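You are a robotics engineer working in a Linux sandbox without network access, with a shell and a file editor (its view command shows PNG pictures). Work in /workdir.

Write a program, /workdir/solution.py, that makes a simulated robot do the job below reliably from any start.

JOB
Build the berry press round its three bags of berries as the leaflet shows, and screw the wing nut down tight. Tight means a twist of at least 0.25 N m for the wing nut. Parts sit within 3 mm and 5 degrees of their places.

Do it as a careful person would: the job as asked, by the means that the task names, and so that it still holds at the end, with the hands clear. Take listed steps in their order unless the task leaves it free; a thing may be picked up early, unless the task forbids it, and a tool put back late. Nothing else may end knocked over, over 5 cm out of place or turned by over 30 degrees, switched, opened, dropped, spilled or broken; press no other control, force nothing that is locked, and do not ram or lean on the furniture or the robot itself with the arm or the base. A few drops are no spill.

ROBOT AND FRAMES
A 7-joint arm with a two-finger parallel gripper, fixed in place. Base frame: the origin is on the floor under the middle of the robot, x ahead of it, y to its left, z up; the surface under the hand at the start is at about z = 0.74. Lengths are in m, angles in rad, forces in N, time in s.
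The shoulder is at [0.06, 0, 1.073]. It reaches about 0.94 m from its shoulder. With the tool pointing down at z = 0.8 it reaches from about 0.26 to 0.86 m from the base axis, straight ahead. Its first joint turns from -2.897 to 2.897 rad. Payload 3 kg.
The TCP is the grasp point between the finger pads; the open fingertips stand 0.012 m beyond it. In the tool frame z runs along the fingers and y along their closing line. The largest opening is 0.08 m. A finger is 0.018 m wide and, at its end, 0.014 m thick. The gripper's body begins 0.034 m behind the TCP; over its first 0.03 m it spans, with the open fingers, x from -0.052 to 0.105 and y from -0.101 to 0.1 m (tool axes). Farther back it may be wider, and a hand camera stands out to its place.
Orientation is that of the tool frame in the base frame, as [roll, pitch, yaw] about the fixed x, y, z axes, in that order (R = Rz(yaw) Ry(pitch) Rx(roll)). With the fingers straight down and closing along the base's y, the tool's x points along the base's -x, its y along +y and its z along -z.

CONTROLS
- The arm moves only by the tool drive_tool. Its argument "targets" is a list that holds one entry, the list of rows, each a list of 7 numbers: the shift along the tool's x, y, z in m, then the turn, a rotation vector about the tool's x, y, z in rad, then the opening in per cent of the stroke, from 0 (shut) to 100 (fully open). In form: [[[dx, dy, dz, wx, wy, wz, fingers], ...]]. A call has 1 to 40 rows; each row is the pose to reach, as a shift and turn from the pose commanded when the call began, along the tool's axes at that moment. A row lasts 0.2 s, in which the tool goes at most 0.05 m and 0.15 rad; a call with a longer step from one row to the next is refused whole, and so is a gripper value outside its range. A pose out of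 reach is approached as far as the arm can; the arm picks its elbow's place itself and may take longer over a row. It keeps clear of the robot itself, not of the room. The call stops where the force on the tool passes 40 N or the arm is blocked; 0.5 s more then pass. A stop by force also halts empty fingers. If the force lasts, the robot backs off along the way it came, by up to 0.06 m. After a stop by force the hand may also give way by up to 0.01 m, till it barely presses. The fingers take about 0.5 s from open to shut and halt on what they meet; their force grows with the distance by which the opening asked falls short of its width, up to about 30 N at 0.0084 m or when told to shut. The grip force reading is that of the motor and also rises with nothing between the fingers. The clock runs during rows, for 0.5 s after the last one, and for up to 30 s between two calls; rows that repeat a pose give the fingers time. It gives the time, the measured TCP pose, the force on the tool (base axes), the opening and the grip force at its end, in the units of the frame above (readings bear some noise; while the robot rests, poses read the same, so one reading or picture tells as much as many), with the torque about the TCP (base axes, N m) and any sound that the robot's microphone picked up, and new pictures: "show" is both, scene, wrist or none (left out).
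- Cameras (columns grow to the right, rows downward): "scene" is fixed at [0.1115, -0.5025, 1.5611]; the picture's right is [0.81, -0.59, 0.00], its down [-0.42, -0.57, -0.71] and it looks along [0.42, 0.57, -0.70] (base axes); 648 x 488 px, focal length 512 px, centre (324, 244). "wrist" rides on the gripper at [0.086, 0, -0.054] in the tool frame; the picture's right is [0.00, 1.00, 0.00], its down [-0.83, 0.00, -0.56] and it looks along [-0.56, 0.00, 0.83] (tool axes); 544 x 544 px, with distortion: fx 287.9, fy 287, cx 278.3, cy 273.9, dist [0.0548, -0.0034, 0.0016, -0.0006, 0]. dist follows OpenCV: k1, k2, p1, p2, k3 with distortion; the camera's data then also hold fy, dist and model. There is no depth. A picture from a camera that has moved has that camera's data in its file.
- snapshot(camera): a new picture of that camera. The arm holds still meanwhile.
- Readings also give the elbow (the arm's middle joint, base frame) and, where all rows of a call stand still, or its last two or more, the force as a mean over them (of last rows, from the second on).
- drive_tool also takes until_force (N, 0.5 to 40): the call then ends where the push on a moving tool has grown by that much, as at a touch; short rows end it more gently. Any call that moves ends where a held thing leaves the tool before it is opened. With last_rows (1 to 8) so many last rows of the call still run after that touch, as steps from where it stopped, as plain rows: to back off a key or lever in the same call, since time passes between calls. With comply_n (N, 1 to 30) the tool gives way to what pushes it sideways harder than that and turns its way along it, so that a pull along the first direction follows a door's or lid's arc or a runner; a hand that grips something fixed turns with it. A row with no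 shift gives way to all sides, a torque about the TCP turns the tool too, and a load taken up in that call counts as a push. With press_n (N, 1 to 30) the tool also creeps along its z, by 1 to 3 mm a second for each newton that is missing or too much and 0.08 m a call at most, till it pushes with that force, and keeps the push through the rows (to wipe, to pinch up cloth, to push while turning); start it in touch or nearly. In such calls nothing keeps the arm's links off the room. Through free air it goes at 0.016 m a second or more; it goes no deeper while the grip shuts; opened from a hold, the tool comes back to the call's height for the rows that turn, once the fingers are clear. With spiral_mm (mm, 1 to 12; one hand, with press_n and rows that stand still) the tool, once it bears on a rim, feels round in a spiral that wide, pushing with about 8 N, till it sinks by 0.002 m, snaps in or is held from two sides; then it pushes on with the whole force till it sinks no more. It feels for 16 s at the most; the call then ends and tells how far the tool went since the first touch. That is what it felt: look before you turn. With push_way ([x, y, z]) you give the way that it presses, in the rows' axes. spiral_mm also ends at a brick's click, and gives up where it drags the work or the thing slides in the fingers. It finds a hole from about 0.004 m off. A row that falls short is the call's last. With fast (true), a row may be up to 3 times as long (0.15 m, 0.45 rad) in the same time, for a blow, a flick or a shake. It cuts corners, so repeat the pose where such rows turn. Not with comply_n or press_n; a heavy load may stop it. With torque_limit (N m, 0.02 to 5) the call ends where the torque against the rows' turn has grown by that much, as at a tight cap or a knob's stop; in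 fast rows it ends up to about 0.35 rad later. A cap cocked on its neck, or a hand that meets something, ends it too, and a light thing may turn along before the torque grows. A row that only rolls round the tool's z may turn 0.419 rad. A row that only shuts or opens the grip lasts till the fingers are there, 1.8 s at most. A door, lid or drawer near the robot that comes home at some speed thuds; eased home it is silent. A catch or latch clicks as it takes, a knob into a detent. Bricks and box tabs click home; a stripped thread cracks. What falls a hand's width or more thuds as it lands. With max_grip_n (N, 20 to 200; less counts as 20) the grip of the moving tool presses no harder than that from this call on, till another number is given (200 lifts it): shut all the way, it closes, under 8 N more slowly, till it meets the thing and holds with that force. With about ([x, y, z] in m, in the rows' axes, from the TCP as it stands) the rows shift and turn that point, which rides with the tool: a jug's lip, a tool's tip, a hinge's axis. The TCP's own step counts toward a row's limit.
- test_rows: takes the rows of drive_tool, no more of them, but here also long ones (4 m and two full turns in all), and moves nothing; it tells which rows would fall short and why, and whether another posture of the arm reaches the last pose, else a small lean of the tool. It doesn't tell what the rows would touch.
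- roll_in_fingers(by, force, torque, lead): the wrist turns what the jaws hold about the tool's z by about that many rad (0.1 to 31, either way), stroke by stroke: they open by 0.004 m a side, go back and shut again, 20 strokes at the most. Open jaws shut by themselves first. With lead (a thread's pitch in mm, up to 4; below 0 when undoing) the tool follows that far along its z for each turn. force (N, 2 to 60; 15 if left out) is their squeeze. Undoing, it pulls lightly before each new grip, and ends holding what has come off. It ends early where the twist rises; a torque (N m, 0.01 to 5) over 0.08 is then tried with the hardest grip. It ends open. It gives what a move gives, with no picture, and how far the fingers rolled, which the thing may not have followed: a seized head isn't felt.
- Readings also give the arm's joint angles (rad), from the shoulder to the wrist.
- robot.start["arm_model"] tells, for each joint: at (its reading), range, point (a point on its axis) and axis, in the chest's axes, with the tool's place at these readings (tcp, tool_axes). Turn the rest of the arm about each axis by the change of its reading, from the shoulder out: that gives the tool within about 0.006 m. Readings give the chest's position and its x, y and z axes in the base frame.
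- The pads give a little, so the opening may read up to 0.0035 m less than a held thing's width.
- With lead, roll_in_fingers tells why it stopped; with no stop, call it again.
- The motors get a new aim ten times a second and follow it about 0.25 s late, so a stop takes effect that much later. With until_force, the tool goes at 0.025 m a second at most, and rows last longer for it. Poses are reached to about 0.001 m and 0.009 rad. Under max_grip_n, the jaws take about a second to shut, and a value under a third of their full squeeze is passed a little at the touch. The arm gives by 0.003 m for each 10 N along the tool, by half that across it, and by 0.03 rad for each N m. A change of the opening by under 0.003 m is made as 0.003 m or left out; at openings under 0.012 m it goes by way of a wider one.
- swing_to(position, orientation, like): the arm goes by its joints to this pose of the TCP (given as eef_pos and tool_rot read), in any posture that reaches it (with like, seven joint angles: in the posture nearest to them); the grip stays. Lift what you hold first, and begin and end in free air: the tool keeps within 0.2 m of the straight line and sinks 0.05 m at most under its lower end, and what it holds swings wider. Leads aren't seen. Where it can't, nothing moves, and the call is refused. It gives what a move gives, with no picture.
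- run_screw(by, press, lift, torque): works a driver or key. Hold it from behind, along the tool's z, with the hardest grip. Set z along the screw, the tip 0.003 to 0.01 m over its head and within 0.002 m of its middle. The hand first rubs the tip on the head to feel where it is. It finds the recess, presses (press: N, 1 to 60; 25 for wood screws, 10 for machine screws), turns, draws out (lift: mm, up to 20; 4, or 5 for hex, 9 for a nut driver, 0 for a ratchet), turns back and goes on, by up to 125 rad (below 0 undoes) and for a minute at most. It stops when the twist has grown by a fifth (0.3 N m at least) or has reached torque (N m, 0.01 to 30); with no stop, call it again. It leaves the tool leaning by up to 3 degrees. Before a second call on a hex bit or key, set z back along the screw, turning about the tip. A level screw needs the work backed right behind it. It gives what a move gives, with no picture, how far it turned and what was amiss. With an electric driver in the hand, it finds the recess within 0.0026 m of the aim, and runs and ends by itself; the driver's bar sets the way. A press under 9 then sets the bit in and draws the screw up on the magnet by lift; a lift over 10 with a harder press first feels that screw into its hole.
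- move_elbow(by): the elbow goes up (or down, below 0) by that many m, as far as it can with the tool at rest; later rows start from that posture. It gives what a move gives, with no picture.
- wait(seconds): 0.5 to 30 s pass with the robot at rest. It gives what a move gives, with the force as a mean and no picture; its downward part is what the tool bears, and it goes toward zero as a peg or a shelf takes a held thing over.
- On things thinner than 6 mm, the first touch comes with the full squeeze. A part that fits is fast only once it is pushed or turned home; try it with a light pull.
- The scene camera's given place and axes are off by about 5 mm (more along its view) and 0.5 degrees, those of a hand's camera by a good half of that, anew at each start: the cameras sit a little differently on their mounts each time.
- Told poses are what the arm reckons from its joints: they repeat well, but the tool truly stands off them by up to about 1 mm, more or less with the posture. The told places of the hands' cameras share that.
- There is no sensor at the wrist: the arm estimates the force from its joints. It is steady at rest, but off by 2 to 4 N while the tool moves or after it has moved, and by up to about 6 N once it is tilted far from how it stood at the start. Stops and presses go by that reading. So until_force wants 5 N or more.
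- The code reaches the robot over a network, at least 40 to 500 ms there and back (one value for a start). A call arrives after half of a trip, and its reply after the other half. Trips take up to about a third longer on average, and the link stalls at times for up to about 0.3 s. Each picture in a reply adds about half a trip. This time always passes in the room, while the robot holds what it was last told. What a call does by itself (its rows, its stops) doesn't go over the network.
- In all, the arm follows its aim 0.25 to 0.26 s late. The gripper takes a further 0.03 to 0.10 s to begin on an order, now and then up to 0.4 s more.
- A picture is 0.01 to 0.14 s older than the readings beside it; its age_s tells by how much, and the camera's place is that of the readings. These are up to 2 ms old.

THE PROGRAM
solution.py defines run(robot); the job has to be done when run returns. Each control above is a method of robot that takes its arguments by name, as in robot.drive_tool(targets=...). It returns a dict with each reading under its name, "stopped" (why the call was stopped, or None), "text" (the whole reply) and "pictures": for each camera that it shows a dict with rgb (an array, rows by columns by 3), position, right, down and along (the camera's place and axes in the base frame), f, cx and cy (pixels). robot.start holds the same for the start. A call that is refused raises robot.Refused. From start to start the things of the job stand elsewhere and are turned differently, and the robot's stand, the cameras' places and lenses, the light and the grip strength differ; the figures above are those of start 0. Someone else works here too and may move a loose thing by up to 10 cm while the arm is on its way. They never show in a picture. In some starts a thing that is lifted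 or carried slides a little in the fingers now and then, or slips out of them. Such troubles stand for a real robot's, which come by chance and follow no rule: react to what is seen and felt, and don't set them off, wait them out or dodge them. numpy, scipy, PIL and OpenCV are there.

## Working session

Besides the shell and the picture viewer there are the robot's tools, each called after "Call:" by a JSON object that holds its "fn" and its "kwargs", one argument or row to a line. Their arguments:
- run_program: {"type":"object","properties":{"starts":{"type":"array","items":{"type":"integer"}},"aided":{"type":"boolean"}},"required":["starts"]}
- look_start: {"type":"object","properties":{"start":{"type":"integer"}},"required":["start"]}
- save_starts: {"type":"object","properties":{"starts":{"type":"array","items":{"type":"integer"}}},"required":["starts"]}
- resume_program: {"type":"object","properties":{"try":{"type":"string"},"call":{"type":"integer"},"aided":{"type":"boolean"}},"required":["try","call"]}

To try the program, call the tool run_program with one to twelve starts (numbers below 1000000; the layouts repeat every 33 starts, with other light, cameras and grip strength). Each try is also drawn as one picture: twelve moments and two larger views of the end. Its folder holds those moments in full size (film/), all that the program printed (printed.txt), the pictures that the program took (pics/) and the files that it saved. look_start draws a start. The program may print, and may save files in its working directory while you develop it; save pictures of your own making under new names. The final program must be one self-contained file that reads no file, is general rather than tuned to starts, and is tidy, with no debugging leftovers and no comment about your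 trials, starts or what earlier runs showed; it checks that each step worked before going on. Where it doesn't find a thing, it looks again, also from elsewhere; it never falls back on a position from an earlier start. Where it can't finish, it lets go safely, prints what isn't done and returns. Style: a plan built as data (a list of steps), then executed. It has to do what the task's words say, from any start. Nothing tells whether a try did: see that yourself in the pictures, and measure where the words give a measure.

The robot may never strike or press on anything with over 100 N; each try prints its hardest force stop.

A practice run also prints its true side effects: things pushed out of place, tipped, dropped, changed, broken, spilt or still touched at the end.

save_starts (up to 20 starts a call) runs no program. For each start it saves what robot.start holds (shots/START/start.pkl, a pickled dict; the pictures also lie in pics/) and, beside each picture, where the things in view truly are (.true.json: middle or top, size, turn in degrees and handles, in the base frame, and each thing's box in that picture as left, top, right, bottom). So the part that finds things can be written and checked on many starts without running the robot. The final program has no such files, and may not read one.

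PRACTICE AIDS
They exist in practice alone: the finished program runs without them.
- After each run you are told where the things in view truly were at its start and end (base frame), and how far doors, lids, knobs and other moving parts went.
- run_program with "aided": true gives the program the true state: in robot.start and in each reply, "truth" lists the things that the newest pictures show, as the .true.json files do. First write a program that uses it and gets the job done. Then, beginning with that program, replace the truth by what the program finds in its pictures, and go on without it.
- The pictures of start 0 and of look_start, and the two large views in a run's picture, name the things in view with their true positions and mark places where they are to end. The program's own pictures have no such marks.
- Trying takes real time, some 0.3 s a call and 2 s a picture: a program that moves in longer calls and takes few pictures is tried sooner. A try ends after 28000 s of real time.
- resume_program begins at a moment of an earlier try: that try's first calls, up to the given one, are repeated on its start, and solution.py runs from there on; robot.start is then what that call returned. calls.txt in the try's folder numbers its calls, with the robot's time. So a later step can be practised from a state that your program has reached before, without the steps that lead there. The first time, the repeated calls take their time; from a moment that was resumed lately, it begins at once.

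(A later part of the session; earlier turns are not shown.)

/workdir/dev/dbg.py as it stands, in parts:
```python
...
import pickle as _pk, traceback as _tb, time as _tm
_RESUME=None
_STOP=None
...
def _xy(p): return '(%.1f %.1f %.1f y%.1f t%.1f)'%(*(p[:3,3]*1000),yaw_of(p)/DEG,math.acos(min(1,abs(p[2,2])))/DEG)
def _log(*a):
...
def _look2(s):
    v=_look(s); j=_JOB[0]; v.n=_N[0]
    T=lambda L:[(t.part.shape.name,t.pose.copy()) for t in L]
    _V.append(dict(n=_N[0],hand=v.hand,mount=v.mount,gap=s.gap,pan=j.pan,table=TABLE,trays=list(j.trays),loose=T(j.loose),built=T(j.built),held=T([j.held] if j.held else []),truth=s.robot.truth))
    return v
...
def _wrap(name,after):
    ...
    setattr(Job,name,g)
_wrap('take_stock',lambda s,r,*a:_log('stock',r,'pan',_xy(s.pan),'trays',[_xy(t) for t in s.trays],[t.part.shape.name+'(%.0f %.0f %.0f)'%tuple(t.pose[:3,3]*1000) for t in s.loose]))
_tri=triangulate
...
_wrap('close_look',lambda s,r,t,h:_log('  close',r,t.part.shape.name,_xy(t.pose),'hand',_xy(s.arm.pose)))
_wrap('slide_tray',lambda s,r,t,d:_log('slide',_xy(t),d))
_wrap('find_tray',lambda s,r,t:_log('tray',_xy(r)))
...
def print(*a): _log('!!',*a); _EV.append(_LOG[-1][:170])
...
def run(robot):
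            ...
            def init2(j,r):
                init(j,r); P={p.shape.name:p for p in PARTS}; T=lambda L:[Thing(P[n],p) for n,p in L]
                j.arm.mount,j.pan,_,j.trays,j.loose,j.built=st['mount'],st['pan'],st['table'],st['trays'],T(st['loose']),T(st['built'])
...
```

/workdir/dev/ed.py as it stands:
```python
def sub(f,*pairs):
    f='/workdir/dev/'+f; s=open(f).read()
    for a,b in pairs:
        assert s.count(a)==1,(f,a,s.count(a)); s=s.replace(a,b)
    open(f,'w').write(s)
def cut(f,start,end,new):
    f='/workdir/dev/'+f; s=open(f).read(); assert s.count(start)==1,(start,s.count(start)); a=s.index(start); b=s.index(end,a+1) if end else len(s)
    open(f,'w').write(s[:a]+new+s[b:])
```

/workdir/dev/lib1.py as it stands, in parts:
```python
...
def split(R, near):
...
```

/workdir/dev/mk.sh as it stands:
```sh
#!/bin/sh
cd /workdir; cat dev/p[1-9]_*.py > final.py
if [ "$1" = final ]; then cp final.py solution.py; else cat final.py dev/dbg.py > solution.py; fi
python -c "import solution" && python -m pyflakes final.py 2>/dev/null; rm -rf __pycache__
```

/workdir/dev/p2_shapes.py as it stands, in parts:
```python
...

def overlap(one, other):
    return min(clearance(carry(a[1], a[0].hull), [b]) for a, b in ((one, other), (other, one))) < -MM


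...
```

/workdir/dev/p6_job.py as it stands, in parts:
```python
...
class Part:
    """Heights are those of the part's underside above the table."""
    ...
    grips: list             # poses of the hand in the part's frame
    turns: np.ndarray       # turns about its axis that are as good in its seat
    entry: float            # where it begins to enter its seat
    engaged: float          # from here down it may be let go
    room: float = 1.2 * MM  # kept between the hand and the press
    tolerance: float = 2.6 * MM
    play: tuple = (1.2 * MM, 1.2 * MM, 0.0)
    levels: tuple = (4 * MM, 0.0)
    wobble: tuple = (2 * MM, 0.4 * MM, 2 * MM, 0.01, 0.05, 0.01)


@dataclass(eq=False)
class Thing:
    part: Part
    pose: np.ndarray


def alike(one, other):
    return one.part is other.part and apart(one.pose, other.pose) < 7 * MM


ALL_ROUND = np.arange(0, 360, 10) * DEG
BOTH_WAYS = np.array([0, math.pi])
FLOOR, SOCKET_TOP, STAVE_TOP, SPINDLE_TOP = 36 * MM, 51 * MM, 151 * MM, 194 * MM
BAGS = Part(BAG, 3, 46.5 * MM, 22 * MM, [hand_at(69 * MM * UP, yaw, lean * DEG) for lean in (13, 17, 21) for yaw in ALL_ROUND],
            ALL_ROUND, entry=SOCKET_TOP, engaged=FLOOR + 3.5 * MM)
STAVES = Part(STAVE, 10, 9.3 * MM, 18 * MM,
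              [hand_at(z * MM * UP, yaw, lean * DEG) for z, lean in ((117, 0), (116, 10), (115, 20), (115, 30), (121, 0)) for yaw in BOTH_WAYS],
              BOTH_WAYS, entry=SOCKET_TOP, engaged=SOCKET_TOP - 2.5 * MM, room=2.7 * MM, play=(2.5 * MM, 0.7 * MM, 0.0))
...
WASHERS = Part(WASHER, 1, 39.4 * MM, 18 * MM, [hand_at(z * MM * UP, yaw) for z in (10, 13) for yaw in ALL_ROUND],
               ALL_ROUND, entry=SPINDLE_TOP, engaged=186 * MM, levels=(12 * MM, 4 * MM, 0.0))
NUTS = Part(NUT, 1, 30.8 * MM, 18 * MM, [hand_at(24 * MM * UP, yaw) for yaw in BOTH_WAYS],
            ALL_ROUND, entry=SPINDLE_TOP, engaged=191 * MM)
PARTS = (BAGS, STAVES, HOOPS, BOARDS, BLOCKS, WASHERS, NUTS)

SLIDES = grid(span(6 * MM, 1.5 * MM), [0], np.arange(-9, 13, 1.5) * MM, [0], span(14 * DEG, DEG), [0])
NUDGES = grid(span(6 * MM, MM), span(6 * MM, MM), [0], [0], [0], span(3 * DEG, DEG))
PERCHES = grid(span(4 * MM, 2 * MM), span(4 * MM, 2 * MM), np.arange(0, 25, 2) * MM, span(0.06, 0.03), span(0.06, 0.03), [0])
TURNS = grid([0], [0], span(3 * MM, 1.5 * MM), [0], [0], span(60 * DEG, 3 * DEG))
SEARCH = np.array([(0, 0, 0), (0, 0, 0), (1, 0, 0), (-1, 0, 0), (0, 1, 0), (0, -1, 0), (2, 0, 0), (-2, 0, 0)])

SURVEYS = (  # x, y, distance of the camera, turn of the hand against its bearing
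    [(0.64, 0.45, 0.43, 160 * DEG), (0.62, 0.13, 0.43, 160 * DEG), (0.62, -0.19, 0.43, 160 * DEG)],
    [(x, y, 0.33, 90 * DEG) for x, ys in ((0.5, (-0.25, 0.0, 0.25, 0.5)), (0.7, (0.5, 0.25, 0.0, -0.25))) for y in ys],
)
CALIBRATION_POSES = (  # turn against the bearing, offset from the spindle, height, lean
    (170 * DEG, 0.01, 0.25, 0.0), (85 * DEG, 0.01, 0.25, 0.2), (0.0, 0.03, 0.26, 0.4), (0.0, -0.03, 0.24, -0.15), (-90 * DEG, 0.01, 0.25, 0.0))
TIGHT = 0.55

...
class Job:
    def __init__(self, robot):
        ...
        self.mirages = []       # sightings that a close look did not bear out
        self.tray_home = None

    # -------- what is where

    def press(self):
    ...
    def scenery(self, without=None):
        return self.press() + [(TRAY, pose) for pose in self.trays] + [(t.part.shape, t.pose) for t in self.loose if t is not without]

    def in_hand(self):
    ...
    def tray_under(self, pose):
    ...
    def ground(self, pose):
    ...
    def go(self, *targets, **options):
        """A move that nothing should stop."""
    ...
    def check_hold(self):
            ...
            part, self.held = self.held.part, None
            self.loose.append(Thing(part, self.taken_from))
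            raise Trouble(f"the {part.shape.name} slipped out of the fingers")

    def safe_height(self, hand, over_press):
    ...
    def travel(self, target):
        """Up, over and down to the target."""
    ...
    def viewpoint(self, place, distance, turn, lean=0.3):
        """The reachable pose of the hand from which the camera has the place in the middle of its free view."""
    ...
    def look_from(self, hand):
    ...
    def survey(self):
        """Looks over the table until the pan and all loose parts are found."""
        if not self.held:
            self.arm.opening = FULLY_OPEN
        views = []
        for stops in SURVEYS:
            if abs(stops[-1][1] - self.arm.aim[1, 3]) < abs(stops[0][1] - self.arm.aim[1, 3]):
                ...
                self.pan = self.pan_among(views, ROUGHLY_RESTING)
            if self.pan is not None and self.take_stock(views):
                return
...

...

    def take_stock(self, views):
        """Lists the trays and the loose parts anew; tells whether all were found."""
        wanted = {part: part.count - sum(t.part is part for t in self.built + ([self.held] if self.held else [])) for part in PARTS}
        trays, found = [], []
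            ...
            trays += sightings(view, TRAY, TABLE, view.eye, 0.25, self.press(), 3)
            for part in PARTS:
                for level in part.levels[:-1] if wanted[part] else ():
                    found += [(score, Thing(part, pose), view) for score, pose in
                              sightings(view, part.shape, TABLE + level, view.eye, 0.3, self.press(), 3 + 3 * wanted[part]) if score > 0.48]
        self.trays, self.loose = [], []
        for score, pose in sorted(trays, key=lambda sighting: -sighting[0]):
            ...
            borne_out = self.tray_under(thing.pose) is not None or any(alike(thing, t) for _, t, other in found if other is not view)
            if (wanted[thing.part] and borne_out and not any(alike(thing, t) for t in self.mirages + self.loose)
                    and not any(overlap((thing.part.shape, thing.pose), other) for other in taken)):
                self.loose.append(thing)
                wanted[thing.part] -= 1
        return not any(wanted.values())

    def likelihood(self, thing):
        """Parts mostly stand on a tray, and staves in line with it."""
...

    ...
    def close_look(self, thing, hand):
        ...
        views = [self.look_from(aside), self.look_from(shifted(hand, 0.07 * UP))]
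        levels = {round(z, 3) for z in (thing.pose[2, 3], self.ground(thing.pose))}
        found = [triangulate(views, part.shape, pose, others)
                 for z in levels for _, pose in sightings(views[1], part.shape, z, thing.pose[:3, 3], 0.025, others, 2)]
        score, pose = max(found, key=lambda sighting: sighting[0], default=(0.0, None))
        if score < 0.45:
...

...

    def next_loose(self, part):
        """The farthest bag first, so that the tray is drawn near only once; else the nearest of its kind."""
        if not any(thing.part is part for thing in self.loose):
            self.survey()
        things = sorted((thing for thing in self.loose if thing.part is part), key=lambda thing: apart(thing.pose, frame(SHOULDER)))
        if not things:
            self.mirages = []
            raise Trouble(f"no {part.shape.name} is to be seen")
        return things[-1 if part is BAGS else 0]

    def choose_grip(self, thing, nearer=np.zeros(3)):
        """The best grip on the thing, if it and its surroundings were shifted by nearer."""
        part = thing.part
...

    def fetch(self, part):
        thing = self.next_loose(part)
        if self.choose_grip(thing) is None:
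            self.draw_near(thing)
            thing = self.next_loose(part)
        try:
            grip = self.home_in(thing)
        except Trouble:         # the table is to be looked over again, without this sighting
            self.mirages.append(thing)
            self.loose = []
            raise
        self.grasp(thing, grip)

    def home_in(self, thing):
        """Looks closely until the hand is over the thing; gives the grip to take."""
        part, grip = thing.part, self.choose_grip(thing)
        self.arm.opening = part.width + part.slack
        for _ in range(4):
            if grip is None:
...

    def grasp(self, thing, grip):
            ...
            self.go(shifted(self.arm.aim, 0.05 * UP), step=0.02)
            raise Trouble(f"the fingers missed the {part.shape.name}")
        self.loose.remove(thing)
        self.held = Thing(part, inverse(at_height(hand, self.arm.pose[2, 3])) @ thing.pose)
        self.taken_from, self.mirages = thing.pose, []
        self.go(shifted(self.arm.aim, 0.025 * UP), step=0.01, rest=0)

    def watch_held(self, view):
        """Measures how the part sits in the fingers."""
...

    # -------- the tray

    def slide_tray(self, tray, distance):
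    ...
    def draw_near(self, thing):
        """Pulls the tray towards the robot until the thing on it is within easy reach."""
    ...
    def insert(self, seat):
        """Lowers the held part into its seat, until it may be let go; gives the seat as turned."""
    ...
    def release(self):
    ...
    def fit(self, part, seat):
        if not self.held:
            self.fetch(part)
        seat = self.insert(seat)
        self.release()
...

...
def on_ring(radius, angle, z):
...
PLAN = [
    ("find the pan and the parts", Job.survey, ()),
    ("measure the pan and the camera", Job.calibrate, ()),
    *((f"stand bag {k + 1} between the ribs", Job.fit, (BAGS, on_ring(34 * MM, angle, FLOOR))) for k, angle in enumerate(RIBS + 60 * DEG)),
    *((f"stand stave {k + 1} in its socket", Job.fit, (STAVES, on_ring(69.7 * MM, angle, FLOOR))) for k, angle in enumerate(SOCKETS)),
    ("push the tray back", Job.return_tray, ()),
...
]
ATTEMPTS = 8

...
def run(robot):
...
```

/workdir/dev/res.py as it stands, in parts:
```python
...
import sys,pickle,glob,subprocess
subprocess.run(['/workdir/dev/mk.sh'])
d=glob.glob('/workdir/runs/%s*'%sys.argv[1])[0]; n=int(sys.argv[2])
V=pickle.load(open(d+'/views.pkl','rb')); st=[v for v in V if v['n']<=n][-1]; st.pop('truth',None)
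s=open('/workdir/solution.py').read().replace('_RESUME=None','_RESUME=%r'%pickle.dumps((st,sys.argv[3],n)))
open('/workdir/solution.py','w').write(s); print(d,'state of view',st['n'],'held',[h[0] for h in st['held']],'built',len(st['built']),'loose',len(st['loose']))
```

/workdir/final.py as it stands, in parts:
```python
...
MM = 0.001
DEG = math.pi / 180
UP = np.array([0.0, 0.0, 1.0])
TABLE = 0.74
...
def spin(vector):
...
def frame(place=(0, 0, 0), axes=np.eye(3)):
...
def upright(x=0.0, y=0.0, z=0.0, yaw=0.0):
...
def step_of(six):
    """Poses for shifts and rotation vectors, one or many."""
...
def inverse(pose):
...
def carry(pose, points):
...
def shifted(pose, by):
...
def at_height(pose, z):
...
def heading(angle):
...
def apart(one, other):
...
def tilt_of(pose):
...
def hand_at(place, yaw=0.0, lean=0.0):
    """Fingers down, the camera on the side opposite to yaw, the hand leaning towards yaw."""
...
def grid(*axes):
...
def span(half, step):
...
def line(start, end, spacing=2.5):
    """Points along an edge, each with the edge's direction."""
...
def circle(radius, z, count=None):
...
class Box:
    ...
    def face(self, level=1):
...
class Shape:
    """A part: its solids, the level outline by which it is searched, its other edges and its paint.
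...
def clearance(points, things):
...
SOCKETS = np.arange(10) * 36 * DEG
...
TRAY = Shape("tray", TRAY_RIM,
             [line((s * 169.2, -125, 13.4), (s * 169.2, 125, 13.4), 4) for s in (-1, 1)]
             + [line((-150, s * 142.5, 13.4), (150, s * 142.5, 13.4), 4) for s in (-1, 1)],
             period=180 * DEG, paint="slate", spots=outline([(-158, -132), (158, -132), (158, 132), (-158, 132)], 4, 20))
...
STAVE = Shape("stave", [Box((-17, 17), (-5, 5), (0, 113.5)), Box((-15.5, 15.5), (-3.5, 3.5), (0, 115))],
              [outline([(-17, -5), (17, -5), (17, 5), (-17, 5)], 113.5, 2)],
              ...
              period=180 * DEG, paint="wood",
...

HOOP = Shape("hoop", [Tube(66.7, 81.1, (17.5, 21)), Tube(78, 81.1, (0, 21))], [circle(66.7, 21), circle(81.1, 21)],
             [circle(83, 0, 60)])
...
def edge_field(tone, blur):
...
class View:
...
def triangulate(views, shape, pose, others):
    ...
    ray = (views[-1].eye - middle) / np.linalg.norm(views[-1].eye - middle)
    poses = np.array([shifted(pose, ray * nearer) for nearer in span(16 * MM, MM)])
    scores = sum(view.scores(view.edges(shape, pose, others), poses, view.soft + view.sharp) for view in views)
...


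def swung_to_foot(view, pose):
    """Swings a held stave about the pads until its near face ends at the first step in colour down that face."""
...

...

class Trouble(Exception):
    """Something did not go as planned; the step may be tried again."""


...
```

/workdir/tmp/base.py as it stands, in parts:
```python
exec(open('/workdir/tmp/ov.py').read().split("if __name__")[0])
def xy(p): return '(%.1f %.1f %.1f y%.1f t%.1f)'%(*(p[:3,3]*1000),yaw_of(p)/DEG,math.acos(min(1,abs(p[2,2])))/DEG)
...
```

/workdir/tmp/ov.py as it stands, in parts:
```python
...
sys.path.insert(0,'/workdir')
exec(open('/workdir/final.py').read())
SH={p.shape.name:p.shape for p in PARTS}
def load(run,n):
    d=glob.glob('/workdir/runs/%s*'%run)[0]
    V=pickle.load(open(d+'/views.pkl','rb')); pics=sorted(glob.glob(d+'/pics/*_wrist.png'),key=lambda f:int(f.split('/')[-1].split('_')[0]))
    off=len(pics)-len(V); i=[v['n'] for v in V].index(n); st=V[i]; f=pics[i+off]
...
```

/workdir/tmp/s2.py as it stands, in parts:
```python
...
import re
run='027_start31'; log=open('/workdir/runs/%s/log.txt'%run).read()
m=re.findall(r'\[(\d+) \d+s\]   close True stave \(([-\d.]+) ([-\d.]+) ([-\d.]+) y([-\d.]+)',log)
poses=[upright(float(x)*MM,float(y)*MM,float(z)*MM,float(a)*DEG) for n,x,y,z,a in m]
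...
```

```bash
cd /workdir && python - <<'E'
import sys; sys.path.insert(0,'dev')
from ed import *
sub('p2_shapes.py',("HOOP = Shape(",'''
def fallen_stave(half, height):
    box = Box((-57, 57), (-half, half), (0, height))
    return Shape("fallen stave", [box], [box.face()], [box.face(0)], period=180 * DEG, paint="wood",
                 spots=line((-52, 0, height), (52, 0, height)))


FLAT_STAVE, EDGE_STAVE = fallen_stave(17, 10), fallen_stave(5, 34)

SLOT_WALLS = [Box((-17, 17), y, (0, 21)) for y in ((-10.7, -6.3), (6.3, 10.7))]
SLOT = Shape("slot", SLOT_WALLS, [wall.face() for wall in SLOT_WALLS])

HOOP = Shape('''))
sub('p4_find.py',("span(16 * MM, MM)])","span(24 * MM, MM)])"),
("def swung_to_foot",'''def anneal(views, shape, pose, others):
    """Fits a shape that may lie at any slant, by drawing poses ever closer to the best ones so far."""
    draw, spread = np.random.default_rng(0), np.array([10 * MM, 8 * MM, 12 * MM, 0.25, 0.25, 0.08])
    local = frame(-shape.top[:, :3].mean(0))
    pivot, best = pose @ inverse(local), np.zeros((1, 6))
    fields = [edge_field(view.tone, 5.0) * view.free[..., None] + view.soft for view in views]
    for share in (1.0, 0.6, 0.4, 0.3, 0.2, 0.14, 0.1, 0.06, 0.04):
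        offsets = best[draw.integers(len(best), size=2000)] + share * spread * draw.normal(size=(2000, 6))
        edges = [view.edges(shape, pivot @ step_of(best[0]) @ local, others)[::2] for view in views]
        scores = sum(view.scores(seen, pivot @ step_of(offsets) @ local, field if share > 0.15 else view.soft)
                     for view, seen, field in zip(views, edges, fields) if len(seen))
        best = offsets[np.argsort(-scores)[:40]]
    pivot = pivot @ step_of(best[0])
    return refine(views, shape, pivot @ local, others, ANYHOW, pivot)[::-1]


def swung_to_foot'''))
sub('p5_arm.py',("\n\nclass Trouble","WRIST = np.vstack([circle(58, -z, 16)[:, :3] for z in range(100, 301, 25)])\n\n\nclass Trouble"))
sub('p6_job.py',
("""    turns: np.ndarray       # turns about its axis that are as good in its seat
    entry: float            # where it begins to enter its seat
    engaged: float          # from here down it may be let go
""","""    turns: tuple = ()       # turns about its axis that are as good in its seat
    entry: float = 0.0      # where it begins to enter its seat
    engaged: float = 0.0    # from here down it may be let go
"""),
("""0.01, 0.05, 0.01)


@dataclass(eq=False)
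class Thing:
    part: Part
    pose: np.ndarray
""","""0.01, 0.05, 0.01)
    standing: np.ndarray = None     # of a fallen stave: the frame that it has when it stands

    @property
    def kind(self):
        return self if self.standing is None else STAVES


@dataclass(eq=False)
class Thing:
    part: Part
    pose: np.ndarray
    misses: int = 0
"""),
("""WASHERS, NUTS)

""","""WASHERS, NUTS)


def end_grips(heights):
    return [hand_at(along * MM * heading(yaw) + z * MM * UP, yaw + math.pi) for along in (44, 34, 24) for z in heights for yaw in BOTH_WAYS]


FALLEN = (
    Part(FLAT_STAVE, 0, 33.5 * MM, 16 * MM, end_grips((10, 13.3)), levels=(4 * MM, 20 * MM, 0.0),
         standing=frame((-57.5 * MM, 0, 5 * MM), [[0, 0, 1], [1, 0, 0], [0, 1, 0]])),
    Part(EDGE_STAVE, 0, 9.3 * MM, 16 * MM, end_grips((30, 35)),
         standing=frame((-57.5 * MM, 0, 17 * MM), [[0, 0, 1], [0, -1, 0], [1, 0, 0]])),
)

"""),
("""        self.tray_home = None

    # -------- what""","""        self.slots = []         # the holders from which staves were taken
        self.stave_astray = False
        self.tray_home = None

    # -------- what"""),
("""        return self.press() + [(TRAY, pose) for pose in self.trays] + [(t.part.shape, t.pose) for t in self.loose if t is not without]
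""","""        return (self.press() + [(TRAY, pose) for pose in self.trays] + [(SLOT, pose) for pose in self.slots]
                + [(t.part.shape, t.pose) for t in self.loose if t is not without])
"""),
("sum(t.part is part for t in self.built + ([self.held]","sum(t.part.kind is part for t in self.built + ([self.held]"),
("""            for part in PARTS:
                for level in part.levels[:-1] if wanted[part] else ():
                    found += [(score, Thing(part, pose), view) for score, pose in
                              sightings(view, part.shape, TABLE + level, view.eye, 0.3, self.press(), 3 + 3 * wanted[part]) if score > 0.48]
""","""            for part in PARTS + (FALLEN if self.stave_astray else ()):
                count, sigma = (4, ANYHOW) if part in FALLEN else (3 + 3 * wanted[part], RESTING)
                for level in part.levels[:-1] if wanted[part.kind] else ():
                    found += [(score, Thing(part, pose), view) for score, pose in
                              sightings(view, part.shape, TABLE + level, view.eye, 0.3, self.press(), count, sigma) if score > 0.48]
"""),
("if (wanted[thing.part] and borne_out","if (wanted[thing.part.kind] and borne_out"),
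("wanted[thing.part] -= 1","wanted[thing.part.kind] -= 1"),
("""        levels = {round(z, 3) for z in (thing.pose[2, 3], self.ground(thing.pose))}
        found = [triangulate(views, part.shape, pose, others)
                 for z in levels for _, pose in sightings(views[1], part.shape, z, thing.pose[:3, 3], 0.025, others, 2)]
""","""        if part in FALLEN:
            found = [anneal(views, part.shape, thing.pose, others)]
        else:
            levels = {round(z, 3) for z in (thing.pose[2, 3], self.ground(thing.pose))}
            found = [triangulate(views, part.shape, pose, others)
                     for z in levels for _, pose in sightings(views[1], part.shape, z, thing.pose[:3, 3], 0.025, others, 2)]
"""),
("""            raise Trouble(f"the fingers missed""","""            thing.misses += 1
            raise Trouble(f"the fingers missed"""),
("""        self.taken_from, self.mirages = thing.pose, []
""","""        self.taken_from, self.mirages = thing.pose, []
        if part is STAVES and self.tray_under(thing.pose) is not None and not any(apart(thing.pose, slot) < 0.04 for slot in self.slots):
            self.slots.append(thing.pose)
"""),
("""        if not self.held:
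            self.fetch(part)
        seat = self.insert(seat)""","""        self.fetch(part)
        seat = self.insert(seat)"""),
("""        if not self.held:
            self.fetch(part)
        self.insert(seat)""","""        self.fetch(part)
        self.insert(seat)"""),
("    # -------- the tray\n",'''    def stand_up(self):
        """Turns the hand level to stand the fallen stave in it on a free place of a tray."""
        part = self.held.part
        if inverse(self.held.pose)[0, 3] < 0:
            self.held.pose, self.taken_from = (pose @ upright(yaw=math.pi) for pose in (self.held.pose, self.taken_from))
        places, points = [], np.vstack([WRIST, hand_points(part.width + 12 * MM)])
        for tray, (x, y, yaw) in itertools.product(self.trays, grid((-0.127, -0.06, 0.07), span(0.1, 0.05), ALL_ROUND)):
            place = tray @ upright(x, y, 4 * MM, yaw)
            hand = place @ inverse(self.held.pose @ part.standing)
            if hand[0, 2] > 0.4 and 70 * DEG < abs(twist(hand)) < 125 * DEG and reachable(hand):
                room = clearance(np.vstack([carry(hand, points), carry(place, STAVE.hull)]), self.scenery())
                places += [(min(room, 0.02) - 0.02 * stretch(hand), place, hand)] if room > 5 * MM else []
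        if not places:
            raise Trouble("there is no room to stand the stave up")
        _, place, hand = max(places, key=lambda option: option[0])
        erect = hand_at(hand[:3, 3] + 0.12 * UP, tilt_and_yaw(hand)[1])
        self.travel(erect)
        self.go(shifted(hand, 0.08 * UP))
        self.watch_held(self.arm.look())
        hand = place @ inverse(self.held.pose @ part.standing)
        self.go(shifted(hand, 8 * MM * UP), step=0.02)
        self.arm.feel(-0.014 * UP, 7)
        self.check_hold()
        self.release()
        self.loose.append(Thing(STAVES, place))
        self.go(erect)

    # -------- the tray
'''),
("ATTEMPTS = 8","ATTEMPTS = 10"),
)
cut('p6_job.py','    def next_loose(self','    def choose_grip','''    def next_loose(self, part):
        """The nearest of its kind, the awkward ones last; but the farthest bag, so that the tray is drawn near only once."""
        if not any(thing.part.kind is part for thing in self.loose):
            self.survey()
        things = [thing for thing in self.loose if thing.part.kind is part]
        if not things:
            self.mirages = []
            self.stave_astray |= part is STAVES
            raise Trouble(f"no {part.shape.name} is to be seen")
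        return min(things, key=lambda t: (t.part in FALLEN, t.misses, apart(t.pose, frame(SHOULDER)) * (-1 if part is BAGS else 1)))

''')
cut('p6_job.py','    def fetch(self','    def home_in','''    def fetch(self, part):
        while not self.held or self.held.part is not part:
            if self.held:
                self.stand_up()
            thing = self.next_loose(part)
            if self.choose_grip(thing) is None:
                self.draw_near(thing)
                thing = self.next_loose(part)
            try:
                grip = self.home_in(thing)
            except Trouble:     # the table is to be looked over again, without this sighting
                self.mirages.append(thing)
                self.stave_astray |= part is STAVES
                self.loose = []
                raise
            self.grasp(thing, grip)

''')
E
cat > tmp/x2.py <<'E'

_DROPS=__DROPS__
def _drop(job):
    for h,rx,ry,dx,dy in _DROPS:
        job.fetch(STAVES)
        a=job.arm; a.shift(np.array([0,0,h*MM]),step=0.045,rest=0)
        a.move(frame(a.aim[:3,3]+[dx*MM,dy*MM,0],spin(np.array([rx,ry,0])*DEG)@a.aim[:3,:3]))
        a.jaws(0.03)
        a.robot.wait(seconds=1.0)
        try: job.check_hold()
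        except Trouble: pass
        job.held=None; job.loose.append(Thing(STAVES,job.taken_from,5))
    for t in job.loose: t.misses=0
PLAN[:]=[('x',_drop,())]+PLAN[15-len(_DROPS):15]
E
python - <<'E'
import re
s=open('/workdir/dev/dbg.py').read()
s=s.replace("_wrap('slide_tray'","_ann=anneal\ndef anneal(views,shape,pose,others):\n    s,p=_ann(views,shape,pose,others); _log('  anneal','%.2f'%s,_xy(pose),'->',_xy(p)); return s,p\n_wrap('stand_up',lambda s,r:_log('stood',_xy(s.loose[-1].pose)))\n_wrap('slide_tray'")
s=s.replace("T=lambda L:[(t.part.shape.name,t.pose.copy()) for t in L]","T=lambda L:[(_nm(t.part),t.pose.copy()) for t in L]")
s=s.replace("_V=[]\n","_V=[]\ndef _nm(p): return p.shape.name+(str(FALLEN.index(p)) if p in FALLEN else '')\n")
s=s.replace("P={p.shape.name:p for p in PARTS}","P={_nm(p):p for p in PARTS+FALLEN}")
s=s.replace("trays=list(j.trays),","trays=list(j.trays),more=dict(slots=list(j.slots),stave_astray=j.stave_astray),")
s=s.replace("[t.part.shape.name+'(%.0f","[_nm(t.part)+'(%.0f")
open('/workdir/dev/dbg.py','w').write(s)
s=open('/workdir/tmp/ov.py').read().replace("SH={p.shape.name:p.shape for p in PARTS}","SH={p.shape.name:p.shape for p in PARTS}; SH.update({'fallen stave0':FLAT_STAVE,'fallen stave1':EDGE_STAVE})")
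open('/workdir/tmp/ov.py','w').write(s)
E
cat > tmp/drop.py <<'E'
# drop.py run call drops : resume with slots rebuilt from the log, drop staves, go on
import sys,re,pickle,glob,subprocess,numpy as np
exec(open('/workdir/final.py').read())
subprocess.run(['/workdir/dev/mk.sh'])
d=glob.glob('/workdir/runs/%s*'%sys.argv[1])[0]; k=int(sys.argv[2]); log=open(d+'/log.txt').read()
n=int(re.search(r'\[(\d+) \d+s\] STEP stand stave %d in'%k,log).group(1))
st=[v for v in pickle.load(open(d+'/views.pkl','rb')) if v['n']<=n][-1]; st.pop('truth',None)
st['built'].append(('stave',on_ring(69.7*MM,SOCKETS[k-2],FLOOR)))
m=re.findall(r'\[(\d+) \d+s\]   close True stave \(([-\d.]+) ([-\d.]+) ([-\d.]+) y([-\d.]+)',log)
st['more']=dict(slots=[upright(float(x)*MM,float(y)*MM,float(z)*MM,float(a)*DEG) for c,x,y,z,a in m if int(c)<n])
s=open('/workdir/solution.py').read().replace('_RESUME=None','_RESUME=%r'%pickle.dumps((st,'x',n)))+open('/workdir/tmp/x2.py').read().replace('__DROPS__',sys.argv[3])
open('/workdir/solution.py','w').write(s); print('call',n,len(st['built']),[l[0] for l in st['loose']])
E
dev/mk.sh; python tmp/drop.py 027_start31 9 "[(20,14,0,0,10),(20,0,22,-10,25)]"
```

```text
call 221 11 ['stave', 'hoop', 'stave', 'block', 'board', 'nut', 'washer']
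```

Call:
{"fn": "resume_program", "kwargs": {
  "try": "027_start31",
  "call": 221
}}

```text
start 31: the program ran to its end; ended at 2027 s after 465 calls; force stops 0; side effects: none; picture: runs/029_start31/film.png
truly, at the start (base frame, m): berry press pan middle [0.594, 0.152, 0.837], turned -91.0 degrees; muslin berry bag middle [0.704, 0.54, 0.783], turned -94.0 degrees; muslin berry bag middle [0.698, 0.451, 0.783], turned -94.0 degrees; muslin berry bag middle [0.691, 0.361, 0.783], turned -94.0 degrees; press stave middle [0.525, 0.563, 0.801], turned -94.0 degrees; press stave middle [0.522, 0.513, 0.801], turned -94.0 degrees; press stave middle [0.518, 0.463, 0.801], turned -94.0 degrees; press stave middle [0.515, 0.414, 0.801], turned -94.0 degrees; press stave middle [0.511, 0.364, 0.801], turned -94.0 degrees; press stave middle [0.61, 0.557, 0.801], turned -94.0 degrees; press stave middle [0.606, 0.507, 0.801], turned -94.0 degrees; press stave middle [0.603, 0.457, 0.801], turned -94.0 degrees; press stave middle [0.599, 0.408, 0.801], turned -94.0 degrees; press stave middle [0.596, 0.358, 0.801], turned -94.0 degrees; basket hoop middle [0.621, -0.095, 0.754], turned -87.0 degrees; pressing board middle [0.46, -0.087, 0.758], turned -87.0 degrees
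truly, at the end (base frame, m): berry press pan middle [0.594, 0.152, 0.837], turned -91.0 degrees; muslin berry bag middle [0.593, 0.121, 0.815], turned -34.0 degrees; muslin berry bag middle [0.644, 0.152, 0.815], turned 155.0 degrees; muslin berry bag middle [0.592, 0.184, 0.815], turned -5.0 degrees; press stave middle [0.631, 0.218, 0.833], turned -108.0 degrees; press stave middle [0.679, 0.151, 0.833], turned -1.0 degrees; press stave middle [0.63, 0.085, 0.833], turned 107.0 degrees; press stave middle [0.552, 0.112, 0.833], turned -145.0 degrees; press stave middle [0.539, 0.153, 0.833], turned 179.0 degrees; press stave middle [0.615, 0.624, 0.745], turned 35.0 degrees; press stave middle [0.588, 0.219, 0.833], turned -73.0 degrees; press stave middle [0.666, 0.192, 0.833], turned -145.0 degrees; press stave middle [0.665, 0.11, 0.833], turned -37.0 degrees; press stave middle [0.586, 0.086, 0.833], turned -109.0 degrees; basket hoop middle [0.621, -0.095, 0.754], turned -87.0 degrees; pressing board middle [0.46, -0.087, 0.758], turned -87.0 degrees
[478 1265s] !! stand stave 10 in its socket: the hand cannot get at the fallen stave
[492 1330s] !! stand stave 10 in its socket: the fallen stave is not where it was seen
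[515 1394s] !! stand stave 10 in its socket: the fingers missed the fallen stave
[519 1399s] !! stand stave 10 in its socket: the hand cannot get at the fallen stave
[545 1501s] !! stand stave 10 in its socket: the hand cannot get at the fallen stave
[567 1565s] !! stand stave 10 in its socket: the hand cannot get at the fallen stave
[620 1773s] !! stand stave 10 in its socket: the hand cannot get at the fallen stave
[646 1904s] !! stand stave 10 in its socket: the hand cannot get at the fallen stave
[685 2024s] !! stand stave 10 in its socket: the fingers missed the fallen stave
[686 2026s] !! Not done: stand stave 10 in its socket
cpu 1414
```

```bash
cd /workdir; grep -v "track pan\|  held\|  in (" runs/029_start31/log.txt | sed 's/pan (.*trays \[[^]]*\]//; s/.hoop([^)]*).,* *//; s/.block([^)]*).,* *//; s/.board([^)]*).,* *//; s/.nut([^)]*).,* *//; s/.washer([^)]*).,* *//' | cut -c1-150 | sed -n 14,90p
```

```text
[260 468s] stock True  ['fallen stave0(550 435 744)', 'fallen stave0(436 -87 724)']
[260 468s] !! stand stave 9 in its socket: the hand cannot get at the fallen stave
[266 505s] stock True  ['fallen stave0(550 435 742)', 'fallen stave1(433 545 743)']
[266 505s] !! stand stave 9 in its socket: the hand cannot get at the fallen stave
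[272 541s] stock False  ['fallen stave0(613 23 747)']
[288 595s] stock True  ['fallen stave0(557 427 750)', 'fallen stave1(632 589 743)']
[288 595s] !! stand stave 9 in its socket: the hand cannot get at the fallen stave
[294 636s] stock False  []
[306 684s]   stop {'position': [0.4935974932358748, 0.2489843646889609, 1.153], 'orientation': [-3.141592653589793, 4.440892098500626e-16, -2.62033780
[312 697s] stock True  ['fallen stave1(539 423 749)', 'fallen stave1(630 591 742)']
[316 735s]   anneal 0.42 (538.9 423.1 748.6 y84.1 t2.3) -> (567.3 419.2 738.1 y79.3 t58.2)
[316 735s]   close False fallen stave (538.9 423.1 748.6 y84.1 t2.3) hand (534.4 389.1 853.9 y-95.8 t2.5)
[316 735s] !! stand stave 9 in its socket: the fallen stave is not where it was seen
[322 748s] stock False  []
[338 800s] stock True  ['fallen stave0(553 451 747)', 'fallen stave1(629 591 742)']
[338 800s] !! stand stave 9 in its socket: the hand cannot get at the fallen stave
[344 841s] stock False  []
[360 891s] stock True  ['fallen stave1(630 590 742)', 'stave(715 -103 744)']
[364 927s]   tri stave 0.34 (719.0 -103.6 737.4 y89.9 t1.9)
[364 927s]   tri stave 0.32 (715.6 -100.4 737.7 y90.5 t1.0)
[364 927s]   close False stave (715.4 -103.0 744.0 y88.4 t0.0) hand (715.2 -102.6 930.9 y-91.5 t0.2)
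[364 927s] !! stand stave 9 in its socket: the stave is not where it was seen
[370 938s] stock False  []
[372 956s]   stop {'position': [0.4448069563619247, 0.31925476713037787, 1.153], 'orientation': [-3.141592653589793, 2.220446049250313e-16, -2.4490325
[388 987s] stock True  ['fallen stave1(630 590 742)', 'fallen stave0(772 236 771)']
[388 987s] !! stand stave 9 in its socket: the hand cannot get at the fallen stave
[394 1028s] stock False  []
[410 1078s] stock True  ['fallen stave0(566 422 759)', 'fallen stave1(630 590 742)']
[414 1116s]   anneal 0.91 (566.4 422.4 759.1 y86.7 t3.5) -> (551.9 432.6 744.9 y84.3 t1.3)
[414 1116s]   close True fallen stave (551.9 433.2 744.0 y84.3 t0.0) hand (564.1 389.0 841.4 y-93.3 t3.4)
[418 1121s]   anneal 0.87 (551.9 433.2 744.0 y84.3 t0.0) -> (551.6 432.9 744.9 y84.2 t0.7)
[418 1121s]   close True fallen stave (551.6 433.3 744.0 y84.2 t0.0) hand (547.6 389.6 827.2 y-95.6 t0.1)
[425 1136s]   track fallen stave held 0.96 n 109 [-2.   0.2 -0.4] [-0.   0.5  0.3]
[427 1138s]   stop {'until_force': 7} [0.45, 0.3715, 0.8465] F [2.0, -1.1, 0.5] T [-0.04, 0.03, 0.18] gap 0.033 stopped in row 6: touch; the commanded
[430 1146s] stood (457.5 368.7 744.0 y75.8 t0.0)
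[434 1153s]   tri stave 0.83 (458.0 369.6 744.2 y75.4 t0.3)
[434 1153s]   tri stave 0.83 (458.0 369.6 744.2 y75.4 t0.3)
[434 1153s]   close True stave (457.8 369.2 744.0 y75.4 t0.0) hand (456.8 368.6 930.9 y-104.4 t0.1)
[440 1164s]   track stave held 0.81 n 78 [ 0.5  0.2 -0.1] [ 0.3 -0.4 -0.1]
[449 1176s]   track stave  0.85 n 119 [-0.7 -0.2  2.4] [ 0.  -0.1  0.3]
[449 1176s] STEP stand stave 10 in its socket
[451 1180s] tray (592.3 458.9 740.0 y-4.1 t0.0)
[456 1195s] slide (592.3 458.9 740.0 y-4.1 t0.0) -0.045
[462 1210s] stock True  ['fallen stave1(392 527 743)']
[466 1239s]   anneal 0.57 (391.9 527.4 742.9 y85.8 t8.2) -> (377.2 508.9 728.1 y89.3 t6.5)
[466 1239s]   close True fallen stave (377.2 508.9 728.1 y89.3 t6.5) hand (394.2 502.4 842.8 y-94.2 t8.3)
[470 1244s]   anneal 0.59 (377.2 508.9 728.1 y89.3 t6.5) -> (383.0 496.5 709.0 y90.3 t12.2)
[470 1244s]   close True fallen stave (383.0 496.5 709.0 y90.3 t12.2) hand (379.4 462.4 829.3 y-90.8 t6.6)
[470 1244s] !! stand stave 10 in its socket: the hand cannot get at the fallen stave
[474 1252s]   stop {'position': [0.44473945237623347, 0.3193361141262228, 1.153], 'orientation': [-3.141592653589793, 4.440892098500626e-16, -2.448821
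[478 1265s] stock True  ['fallen stave0(438 -87 727)']
[478 1265s] !! stand stave 10 in its socket: the hand cannot get at the fallen stave
[484 1295s] stock True  ['fallen stave1(393 539 743)']
[488 1324s]   anneal 0.50 (393.3 538.5 742.9 y86.3 t8.4) -> (376.7 523.6 735.6 y90.7 t9.2)
[488 1324s]   close True fallen stave (376.7 523.6 735.6 y90.7 t9.2) hand (396.3 514.7 843.2 y-93.6 t8.3)
[492 1330s]   anneal 0.41 (376.7 523.6 735.6 y90.7 t9.2) -> (353.9 520.1 744.5 y85.7 t83.0)
[492 1330s]   close False fallen stave (376.7 523.6 735.6 y90.7 t9.2) hand (380.6 475.8 829.9 y-89.4 t9.3)
[492 1330s] !! stand stave 10 in its socket: the fallen stave is not where it was seen
[498 1342s] stock True  ['fallen stave1(396 536 744)']
[502 1373s]   anneal 0.54 (395.6 536.0 744.1 y88.2 t8.0) -> (376.8 524.0 729.3 y88.3 t11.8)
[502 1373s]   close True fallen stave (376.8 524.0 729.3 y88.3 t11.8) hand (398.7 490.5 842.2 y-91.7 t7.9)
[506 1378s]   anneal 0.52 (376.8 524.0 729.3 y88.3 t11.8) -> (378.6 499.1 728.7 y90.1 t1.9)
[506 1378s]   close True fallen stave (379.1 500.1 740.0 y90.1 t0.0) hand (380.2 484.3 828.0 y-91.7 t11.6)
[510 1383s]   anneal 0.54 (379.1 500.1 740.0 y90.1 t0.0) -> (375.6 488.6 730.5 y89.6 t14.1)
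[510 1383s]   close True fallen stave (375.6 488.6 730.5 y89.6 t14.1) hand (379.0 456.6 839.7 y-89.9 t0.2)
[515 1394s] !! stand stave 10 in its socket: the fingers missed the fallen stave
[519 1399s]   anneal 0.58 (375.6 488.6 730.5 y89.6 t14.1) -> (374.1 496.5 724.9 y86.7 t6.5)
[519 1399s]   close True fallen stave (374.1 496.5 724.9 y86.7 t6.5) hand (377.3 447.6 826.4 y-90.3 t13.9)
[519 1399s] !! stand stave 10 in its socket: the hand cannot get at the fallen stave
[525 1412s] stock False  []
[541 1462s] stock True  ['fallen stave1(726 -81 743)']
[545 1501s]   anneal 0.65 (725.6 -80.8 743.1 y93.6 t7.0) -> (730.8 -74.5 687.6 y88.7 t18.6)
[545 1501s]   close True fallen stave (730.8 -74.5 687.6 y88.7 t18.6) hand (720.4 -39.8 846.4 y93.6 t6.9)
[545 1501s] !! stand stave 10 in its socket: the hand cannot get at the fallen stave
[551 1516s] stock False  []
[567 1565s] stock True  ['fallen stave0(616 629 740)']
[567 1565s] !! stand stave 10 in its socket: the hand cannot get at the fallen stave
```

```bash
cd /workdir && python tmp/ov.py 029_start31 tmp/o.png 256r 258r 260r 416 451r 466
```

```text
(no output)
```

View /workdir/tmp/o.png

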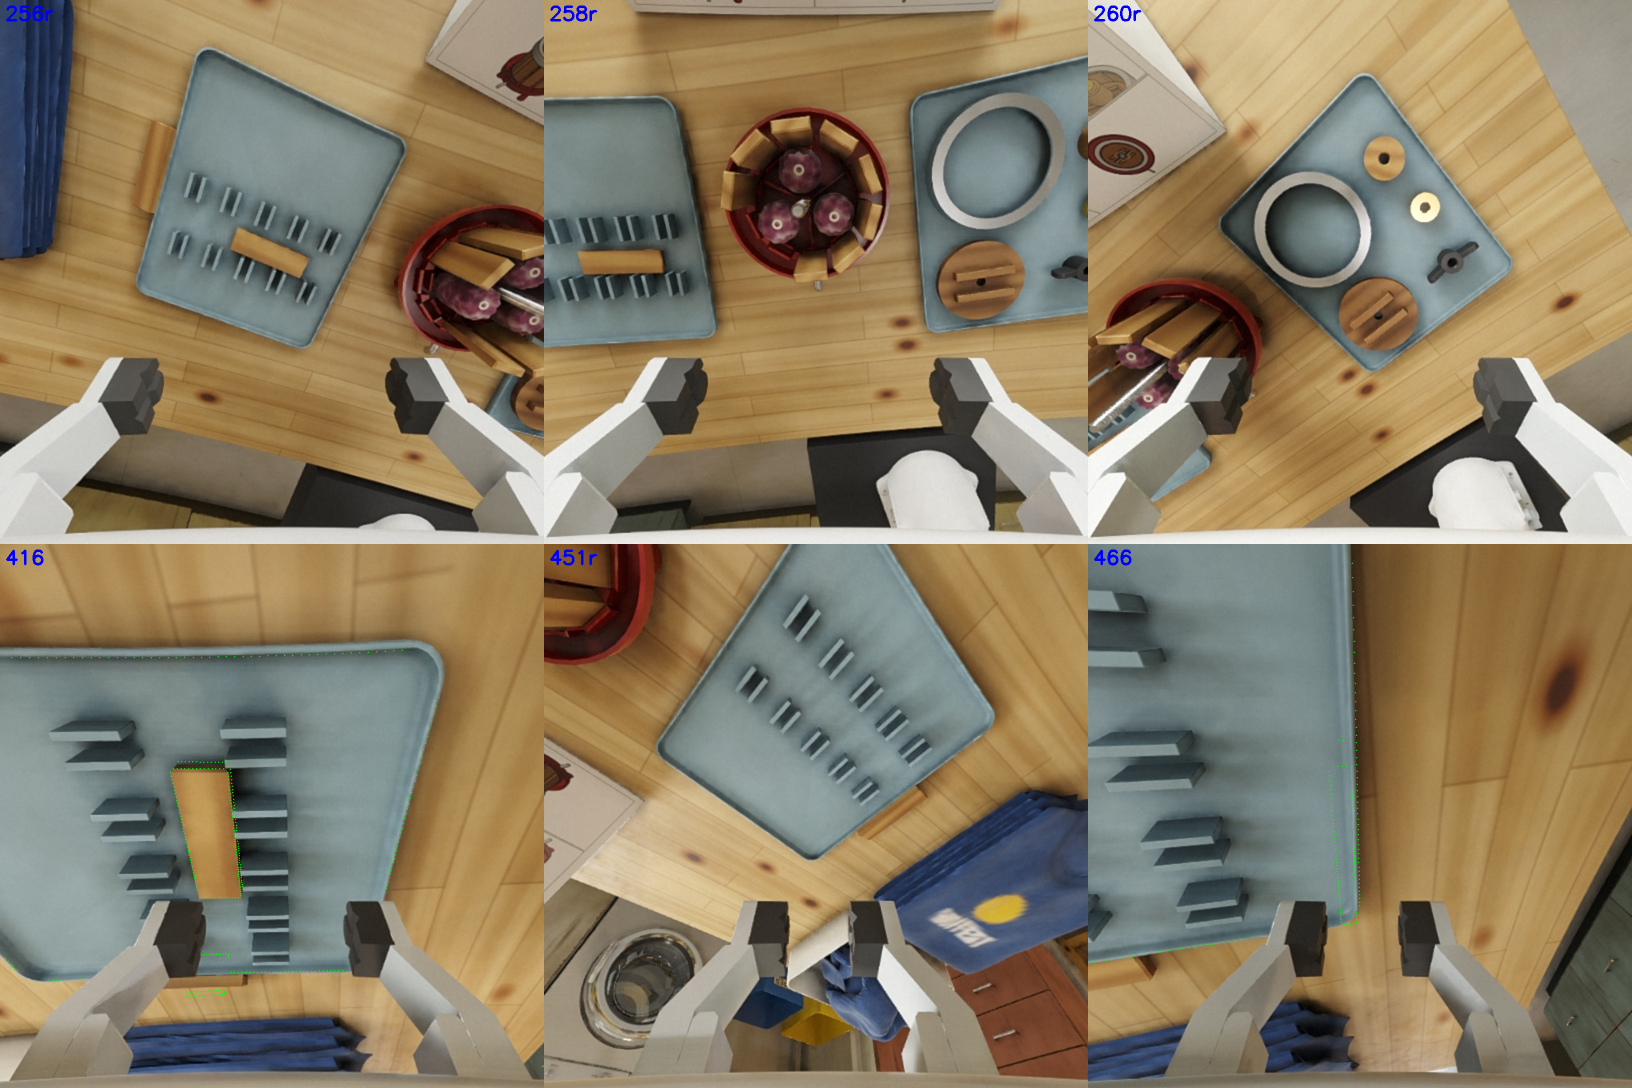

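```bash
cd /workdir && python - <<'E'
import sys; sys.path.insert(0,'dev')
from ed import *
sub('p6_job.py',
("""            for part in PARTS + (FALLEN if self.stave_astray else ()):
                count, sigma = (4, ANYHOW) if part in FALLEN else (3 + 3 * wanted[part], RESTING)
                for level in part.levels[:-1] if wanted[part.kind] else ():
                    found += [(score, Thing(part, pose), view) for score, pose in
                              sightings(view, part.shape, TABLE + level, view.eye, 0.3, self.press(), count, sigma) if score > 0.48]
        self.trays, self.loose = [], []
""","""            for part in PARTS:
                for level in part.levels if wanted[part] > 0 else ():
                    found += [(score, Thing(part, pose), view) for score, pose in
                              sightings(view, part.shape, TABLE + level, view.eye, 0.3, self.press(), 3 + 3 * wanted[part]) if score > 0.48]
        self.trays, self.loose = [], list(fallen)
"""),
("def take_stock(self, views):","def take_stock(self, views, fallen):"),
("""        wanted = {part: part.count - sum(t.part.kind is part for t in self.built + ([self.held] if self.held else [])) for part in PARTS}
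""","""        known = self.built + fallen + ([self.held] if self.held else [])
        wanted = {part: part.count - sum(t.part.kind is part for t in known) for part in PARTS}
"""),
("if (wanted[thing.part.kind] and borne_out","if (wanted[thing.part] > 0 and borne_out"),
("wanted[thing.part.kind] -= 1","wanted[thing.part] -= 1"),
("return not any(wanted.values())","return max(wanted.values()) <= 0"),
("        views = []\n        for stops in SURVEYS:","        fallen = [] if self.dropped_at is None else self.find_fallen()\n        views = []\n        for stops in SURVEYS:"),
("self.take_stock(views)","self.take_stock(views, fallen)"),
("    levels: tuple = (4 * MM, 0.0)\n","    levels: tuple = (4 * MM,)       # at which it is searched for\n"),
("levels=(12 * MM, 4 * MM, 0.0))","levels=(12 * MM, 4 * MM))"),
("levels=(4 * MM, 20 * MM, 0.0),","levels=(3 * MM, 19 * MM),"),
("        self.stave_astray = False\n","        self.dropped_at = None  # where a stave was lost\n"),
("            self.stave_astray |= part is STAVES\n            raise Trouble(f\"no","            raise Trouble(f\"no"),
("                self.stave_astray |= part is STAVES\n","                if part is STAVES and self.dropped_at is None:\n                    self.dropped_at = thing.pose\n"),
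("            self.loose.append(Thing(part, self.taken_from))\n","            self.loose.append(Thing(part, self.taken_from))\n            self.dropped_at = self.taken_from if part.kind is STAVES else self.dropped_at\n"),
("for along in (44, 34, 24) for z in heights for yaw in BOTH_WAYS]","\n            for along in range(48, 20, -3) for z in heights for yaw in BOTH_WAYS]"),
("yaw + math.pi) \n","yaw + math.pi)\n"),
("0, 33.5 * MM, 16 * MM,","0, 33.5 * MM, 10 * MM,"),("0, 9.3 * MM, 16 * MM,","0, 9.3 * MM, 12 * MM,"),
("    def likelihood(self",'''    def find_fallen(self):
        """Looks from three sides for staves that lie near the place where one was lost."""
        if sum(thing.part is STAVES for thing in self.built) == STAVES.count:
            return []
        place = at_height(self.dropped_at, TABLE)[:3, 3]
        views = [self.look_from(self.viewpoint(place, 0.34, turn, 0.0)) for turn in (170 * DEG, 80 * DEG, -10 * DEG)]
        return self.lying_in(views, place)

    def lying_in(self, views, place):
        fixed = self.press() + [(TRAY, pose) for pose in self.trays] + [(SLOT, pose) for pose in self.slots]
        guesses = [(score, Thing(part, pose)) for part in FALLEN for level in part.levels for view in views
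                   for score, pose in sightings(view, part.shape, TABLE + level, place, 0.2, fixed, 4)]
        tried, fits = [], []
        for _, thing in sorted(guesses, key=lambda guess: -guess[0]):
            if len(tried) < 14 and not any(t.part is thing.part and apart(t.pose, thing.pose) < 12 * MM for t in tried):
                tried.append(thing)
                shape = thing.part.shape
                score, pose = anneal(views, shape, thing.pose, fixed)
                if (score > 0.55 and tilt_of(pose) < 50 * DEG and carry(pose, shape.hull)[:, 2].min() > TABLE - 3 * MM
                        and not any(overlap((shape, pose), other, 3 * MM) for other in fixed)
                        and all(view.painted(shape, pose, fixed) for view in views)):
                    fits.append((score, Thing(thing.part, pose)))
        fallen = []
        for _, thing in sorted(fits, key=lambda fit: -fit[0]):
            if not any(overlap((thing.part.shape, thing.pose), (t.part.shape, t.pose)) or alike(thing, t) for t in fallen):
                fallen.append(thing)
        return fallen

    def likelihood(self'''),
)
sub('p2_shapes.py',("""def overlap(one, other):
    return min(clearance(carry(a[1], a[0].hull), [b]) for a, b in ((one, other), (other, one))) < -MM""","""def overlap(one, other, depth=MM):
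    return min(clearance(carry(a[1], a[0].hull), [b]) for a, b in ((one, other), (other, one))) < -depth"""),
("spots=line((-52, 0, height), (52, 0, height)))","spots=grid(span(50, 10), (-0.6 * half, 0, 0.6 * half), [height]) * MM)"))
sub('dbg.py',("stave_astray=j.stave_astray","dropped_at=j.dropped_at"))
E
dev/mk.sh; cat > tmp/l1.py <<'E'
exec(open('/workdir/tmp/base.py').read())
import time
run=sys.argv[1]; ns=[int(a) for a in sys.argv[2].split(',')]; place=np.array([float(sys.argv[3]),float(sys.argv[4]),TABLE])
VS=[load(run,n) for n in ns]; st=VS[-1][1]; views=[v for v,_ in VS]
j=Job.__new__(Job); P={p.shape.name:p for p in PARTS}
j.pan,j.trays,j.slots,j.built=st['pan'],st['trays'],st['more']['slots'],[Thing(P[n],p) for n,p in st['built']]
_a=anneal; _o=[]
def anneal(views,shape,pose,others):
    s,p=_a(views,shape,pose,others); print('flat' if shape is FLAT_STAVE else 'edge','%.2f'%s,xy(pose),'->',xy(p),[int(v.painted(shape,p,others)) for v in views],any(overlap((shape,p),o,3*MM) for o in others)); return s,p
t=time.time(); F=j.lying_in(views,place); print('%.0fs'%(time.time()-t),[xy(t.pose) for t in F])
sheet([draw(v,[(t.part.shape,t.pose) for t in F],k=1) for v in views],'tmp/o.png',3)
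E
python - <<'E'
import pickle,numpy as np
for v in pickle.load(open('/workdir/runs/029_start31/views.pkl','rb')):
    if 255<v['n']<290: print(v['n'],np.round((v['hand']@v['mount'])[:3,3],2),end='; ')
E
```

```text
256 [0.65 0.45 1.17]; 258 [0.63 0.13 1.17]; 260 [ 0.63 -0.19  1.17]; 262 [ 0.62 -0.19  1.17]; 264 [0.63 0.13 1.17]; 266 [0.65 0.45 1.17]; 268 [0.65 0.45 1.17]; 270 [0.63 0.13 1.17]; 272 [ 0.62 -0.19  1.17]; 274 [ 0.5  -0.25  1.07]; 276 [ 0.5  -0.    1.07]; 278 [0.5  0.25 1.07]; 280 [0.5  0.5  1.07]; 282 [0.77 0.3  0.99]; 284 [0.7  0.25 1.07]; 286 [ 0.7  -0.    1.07]; 288 [ 0.7  -0.26  1.07]; 
```

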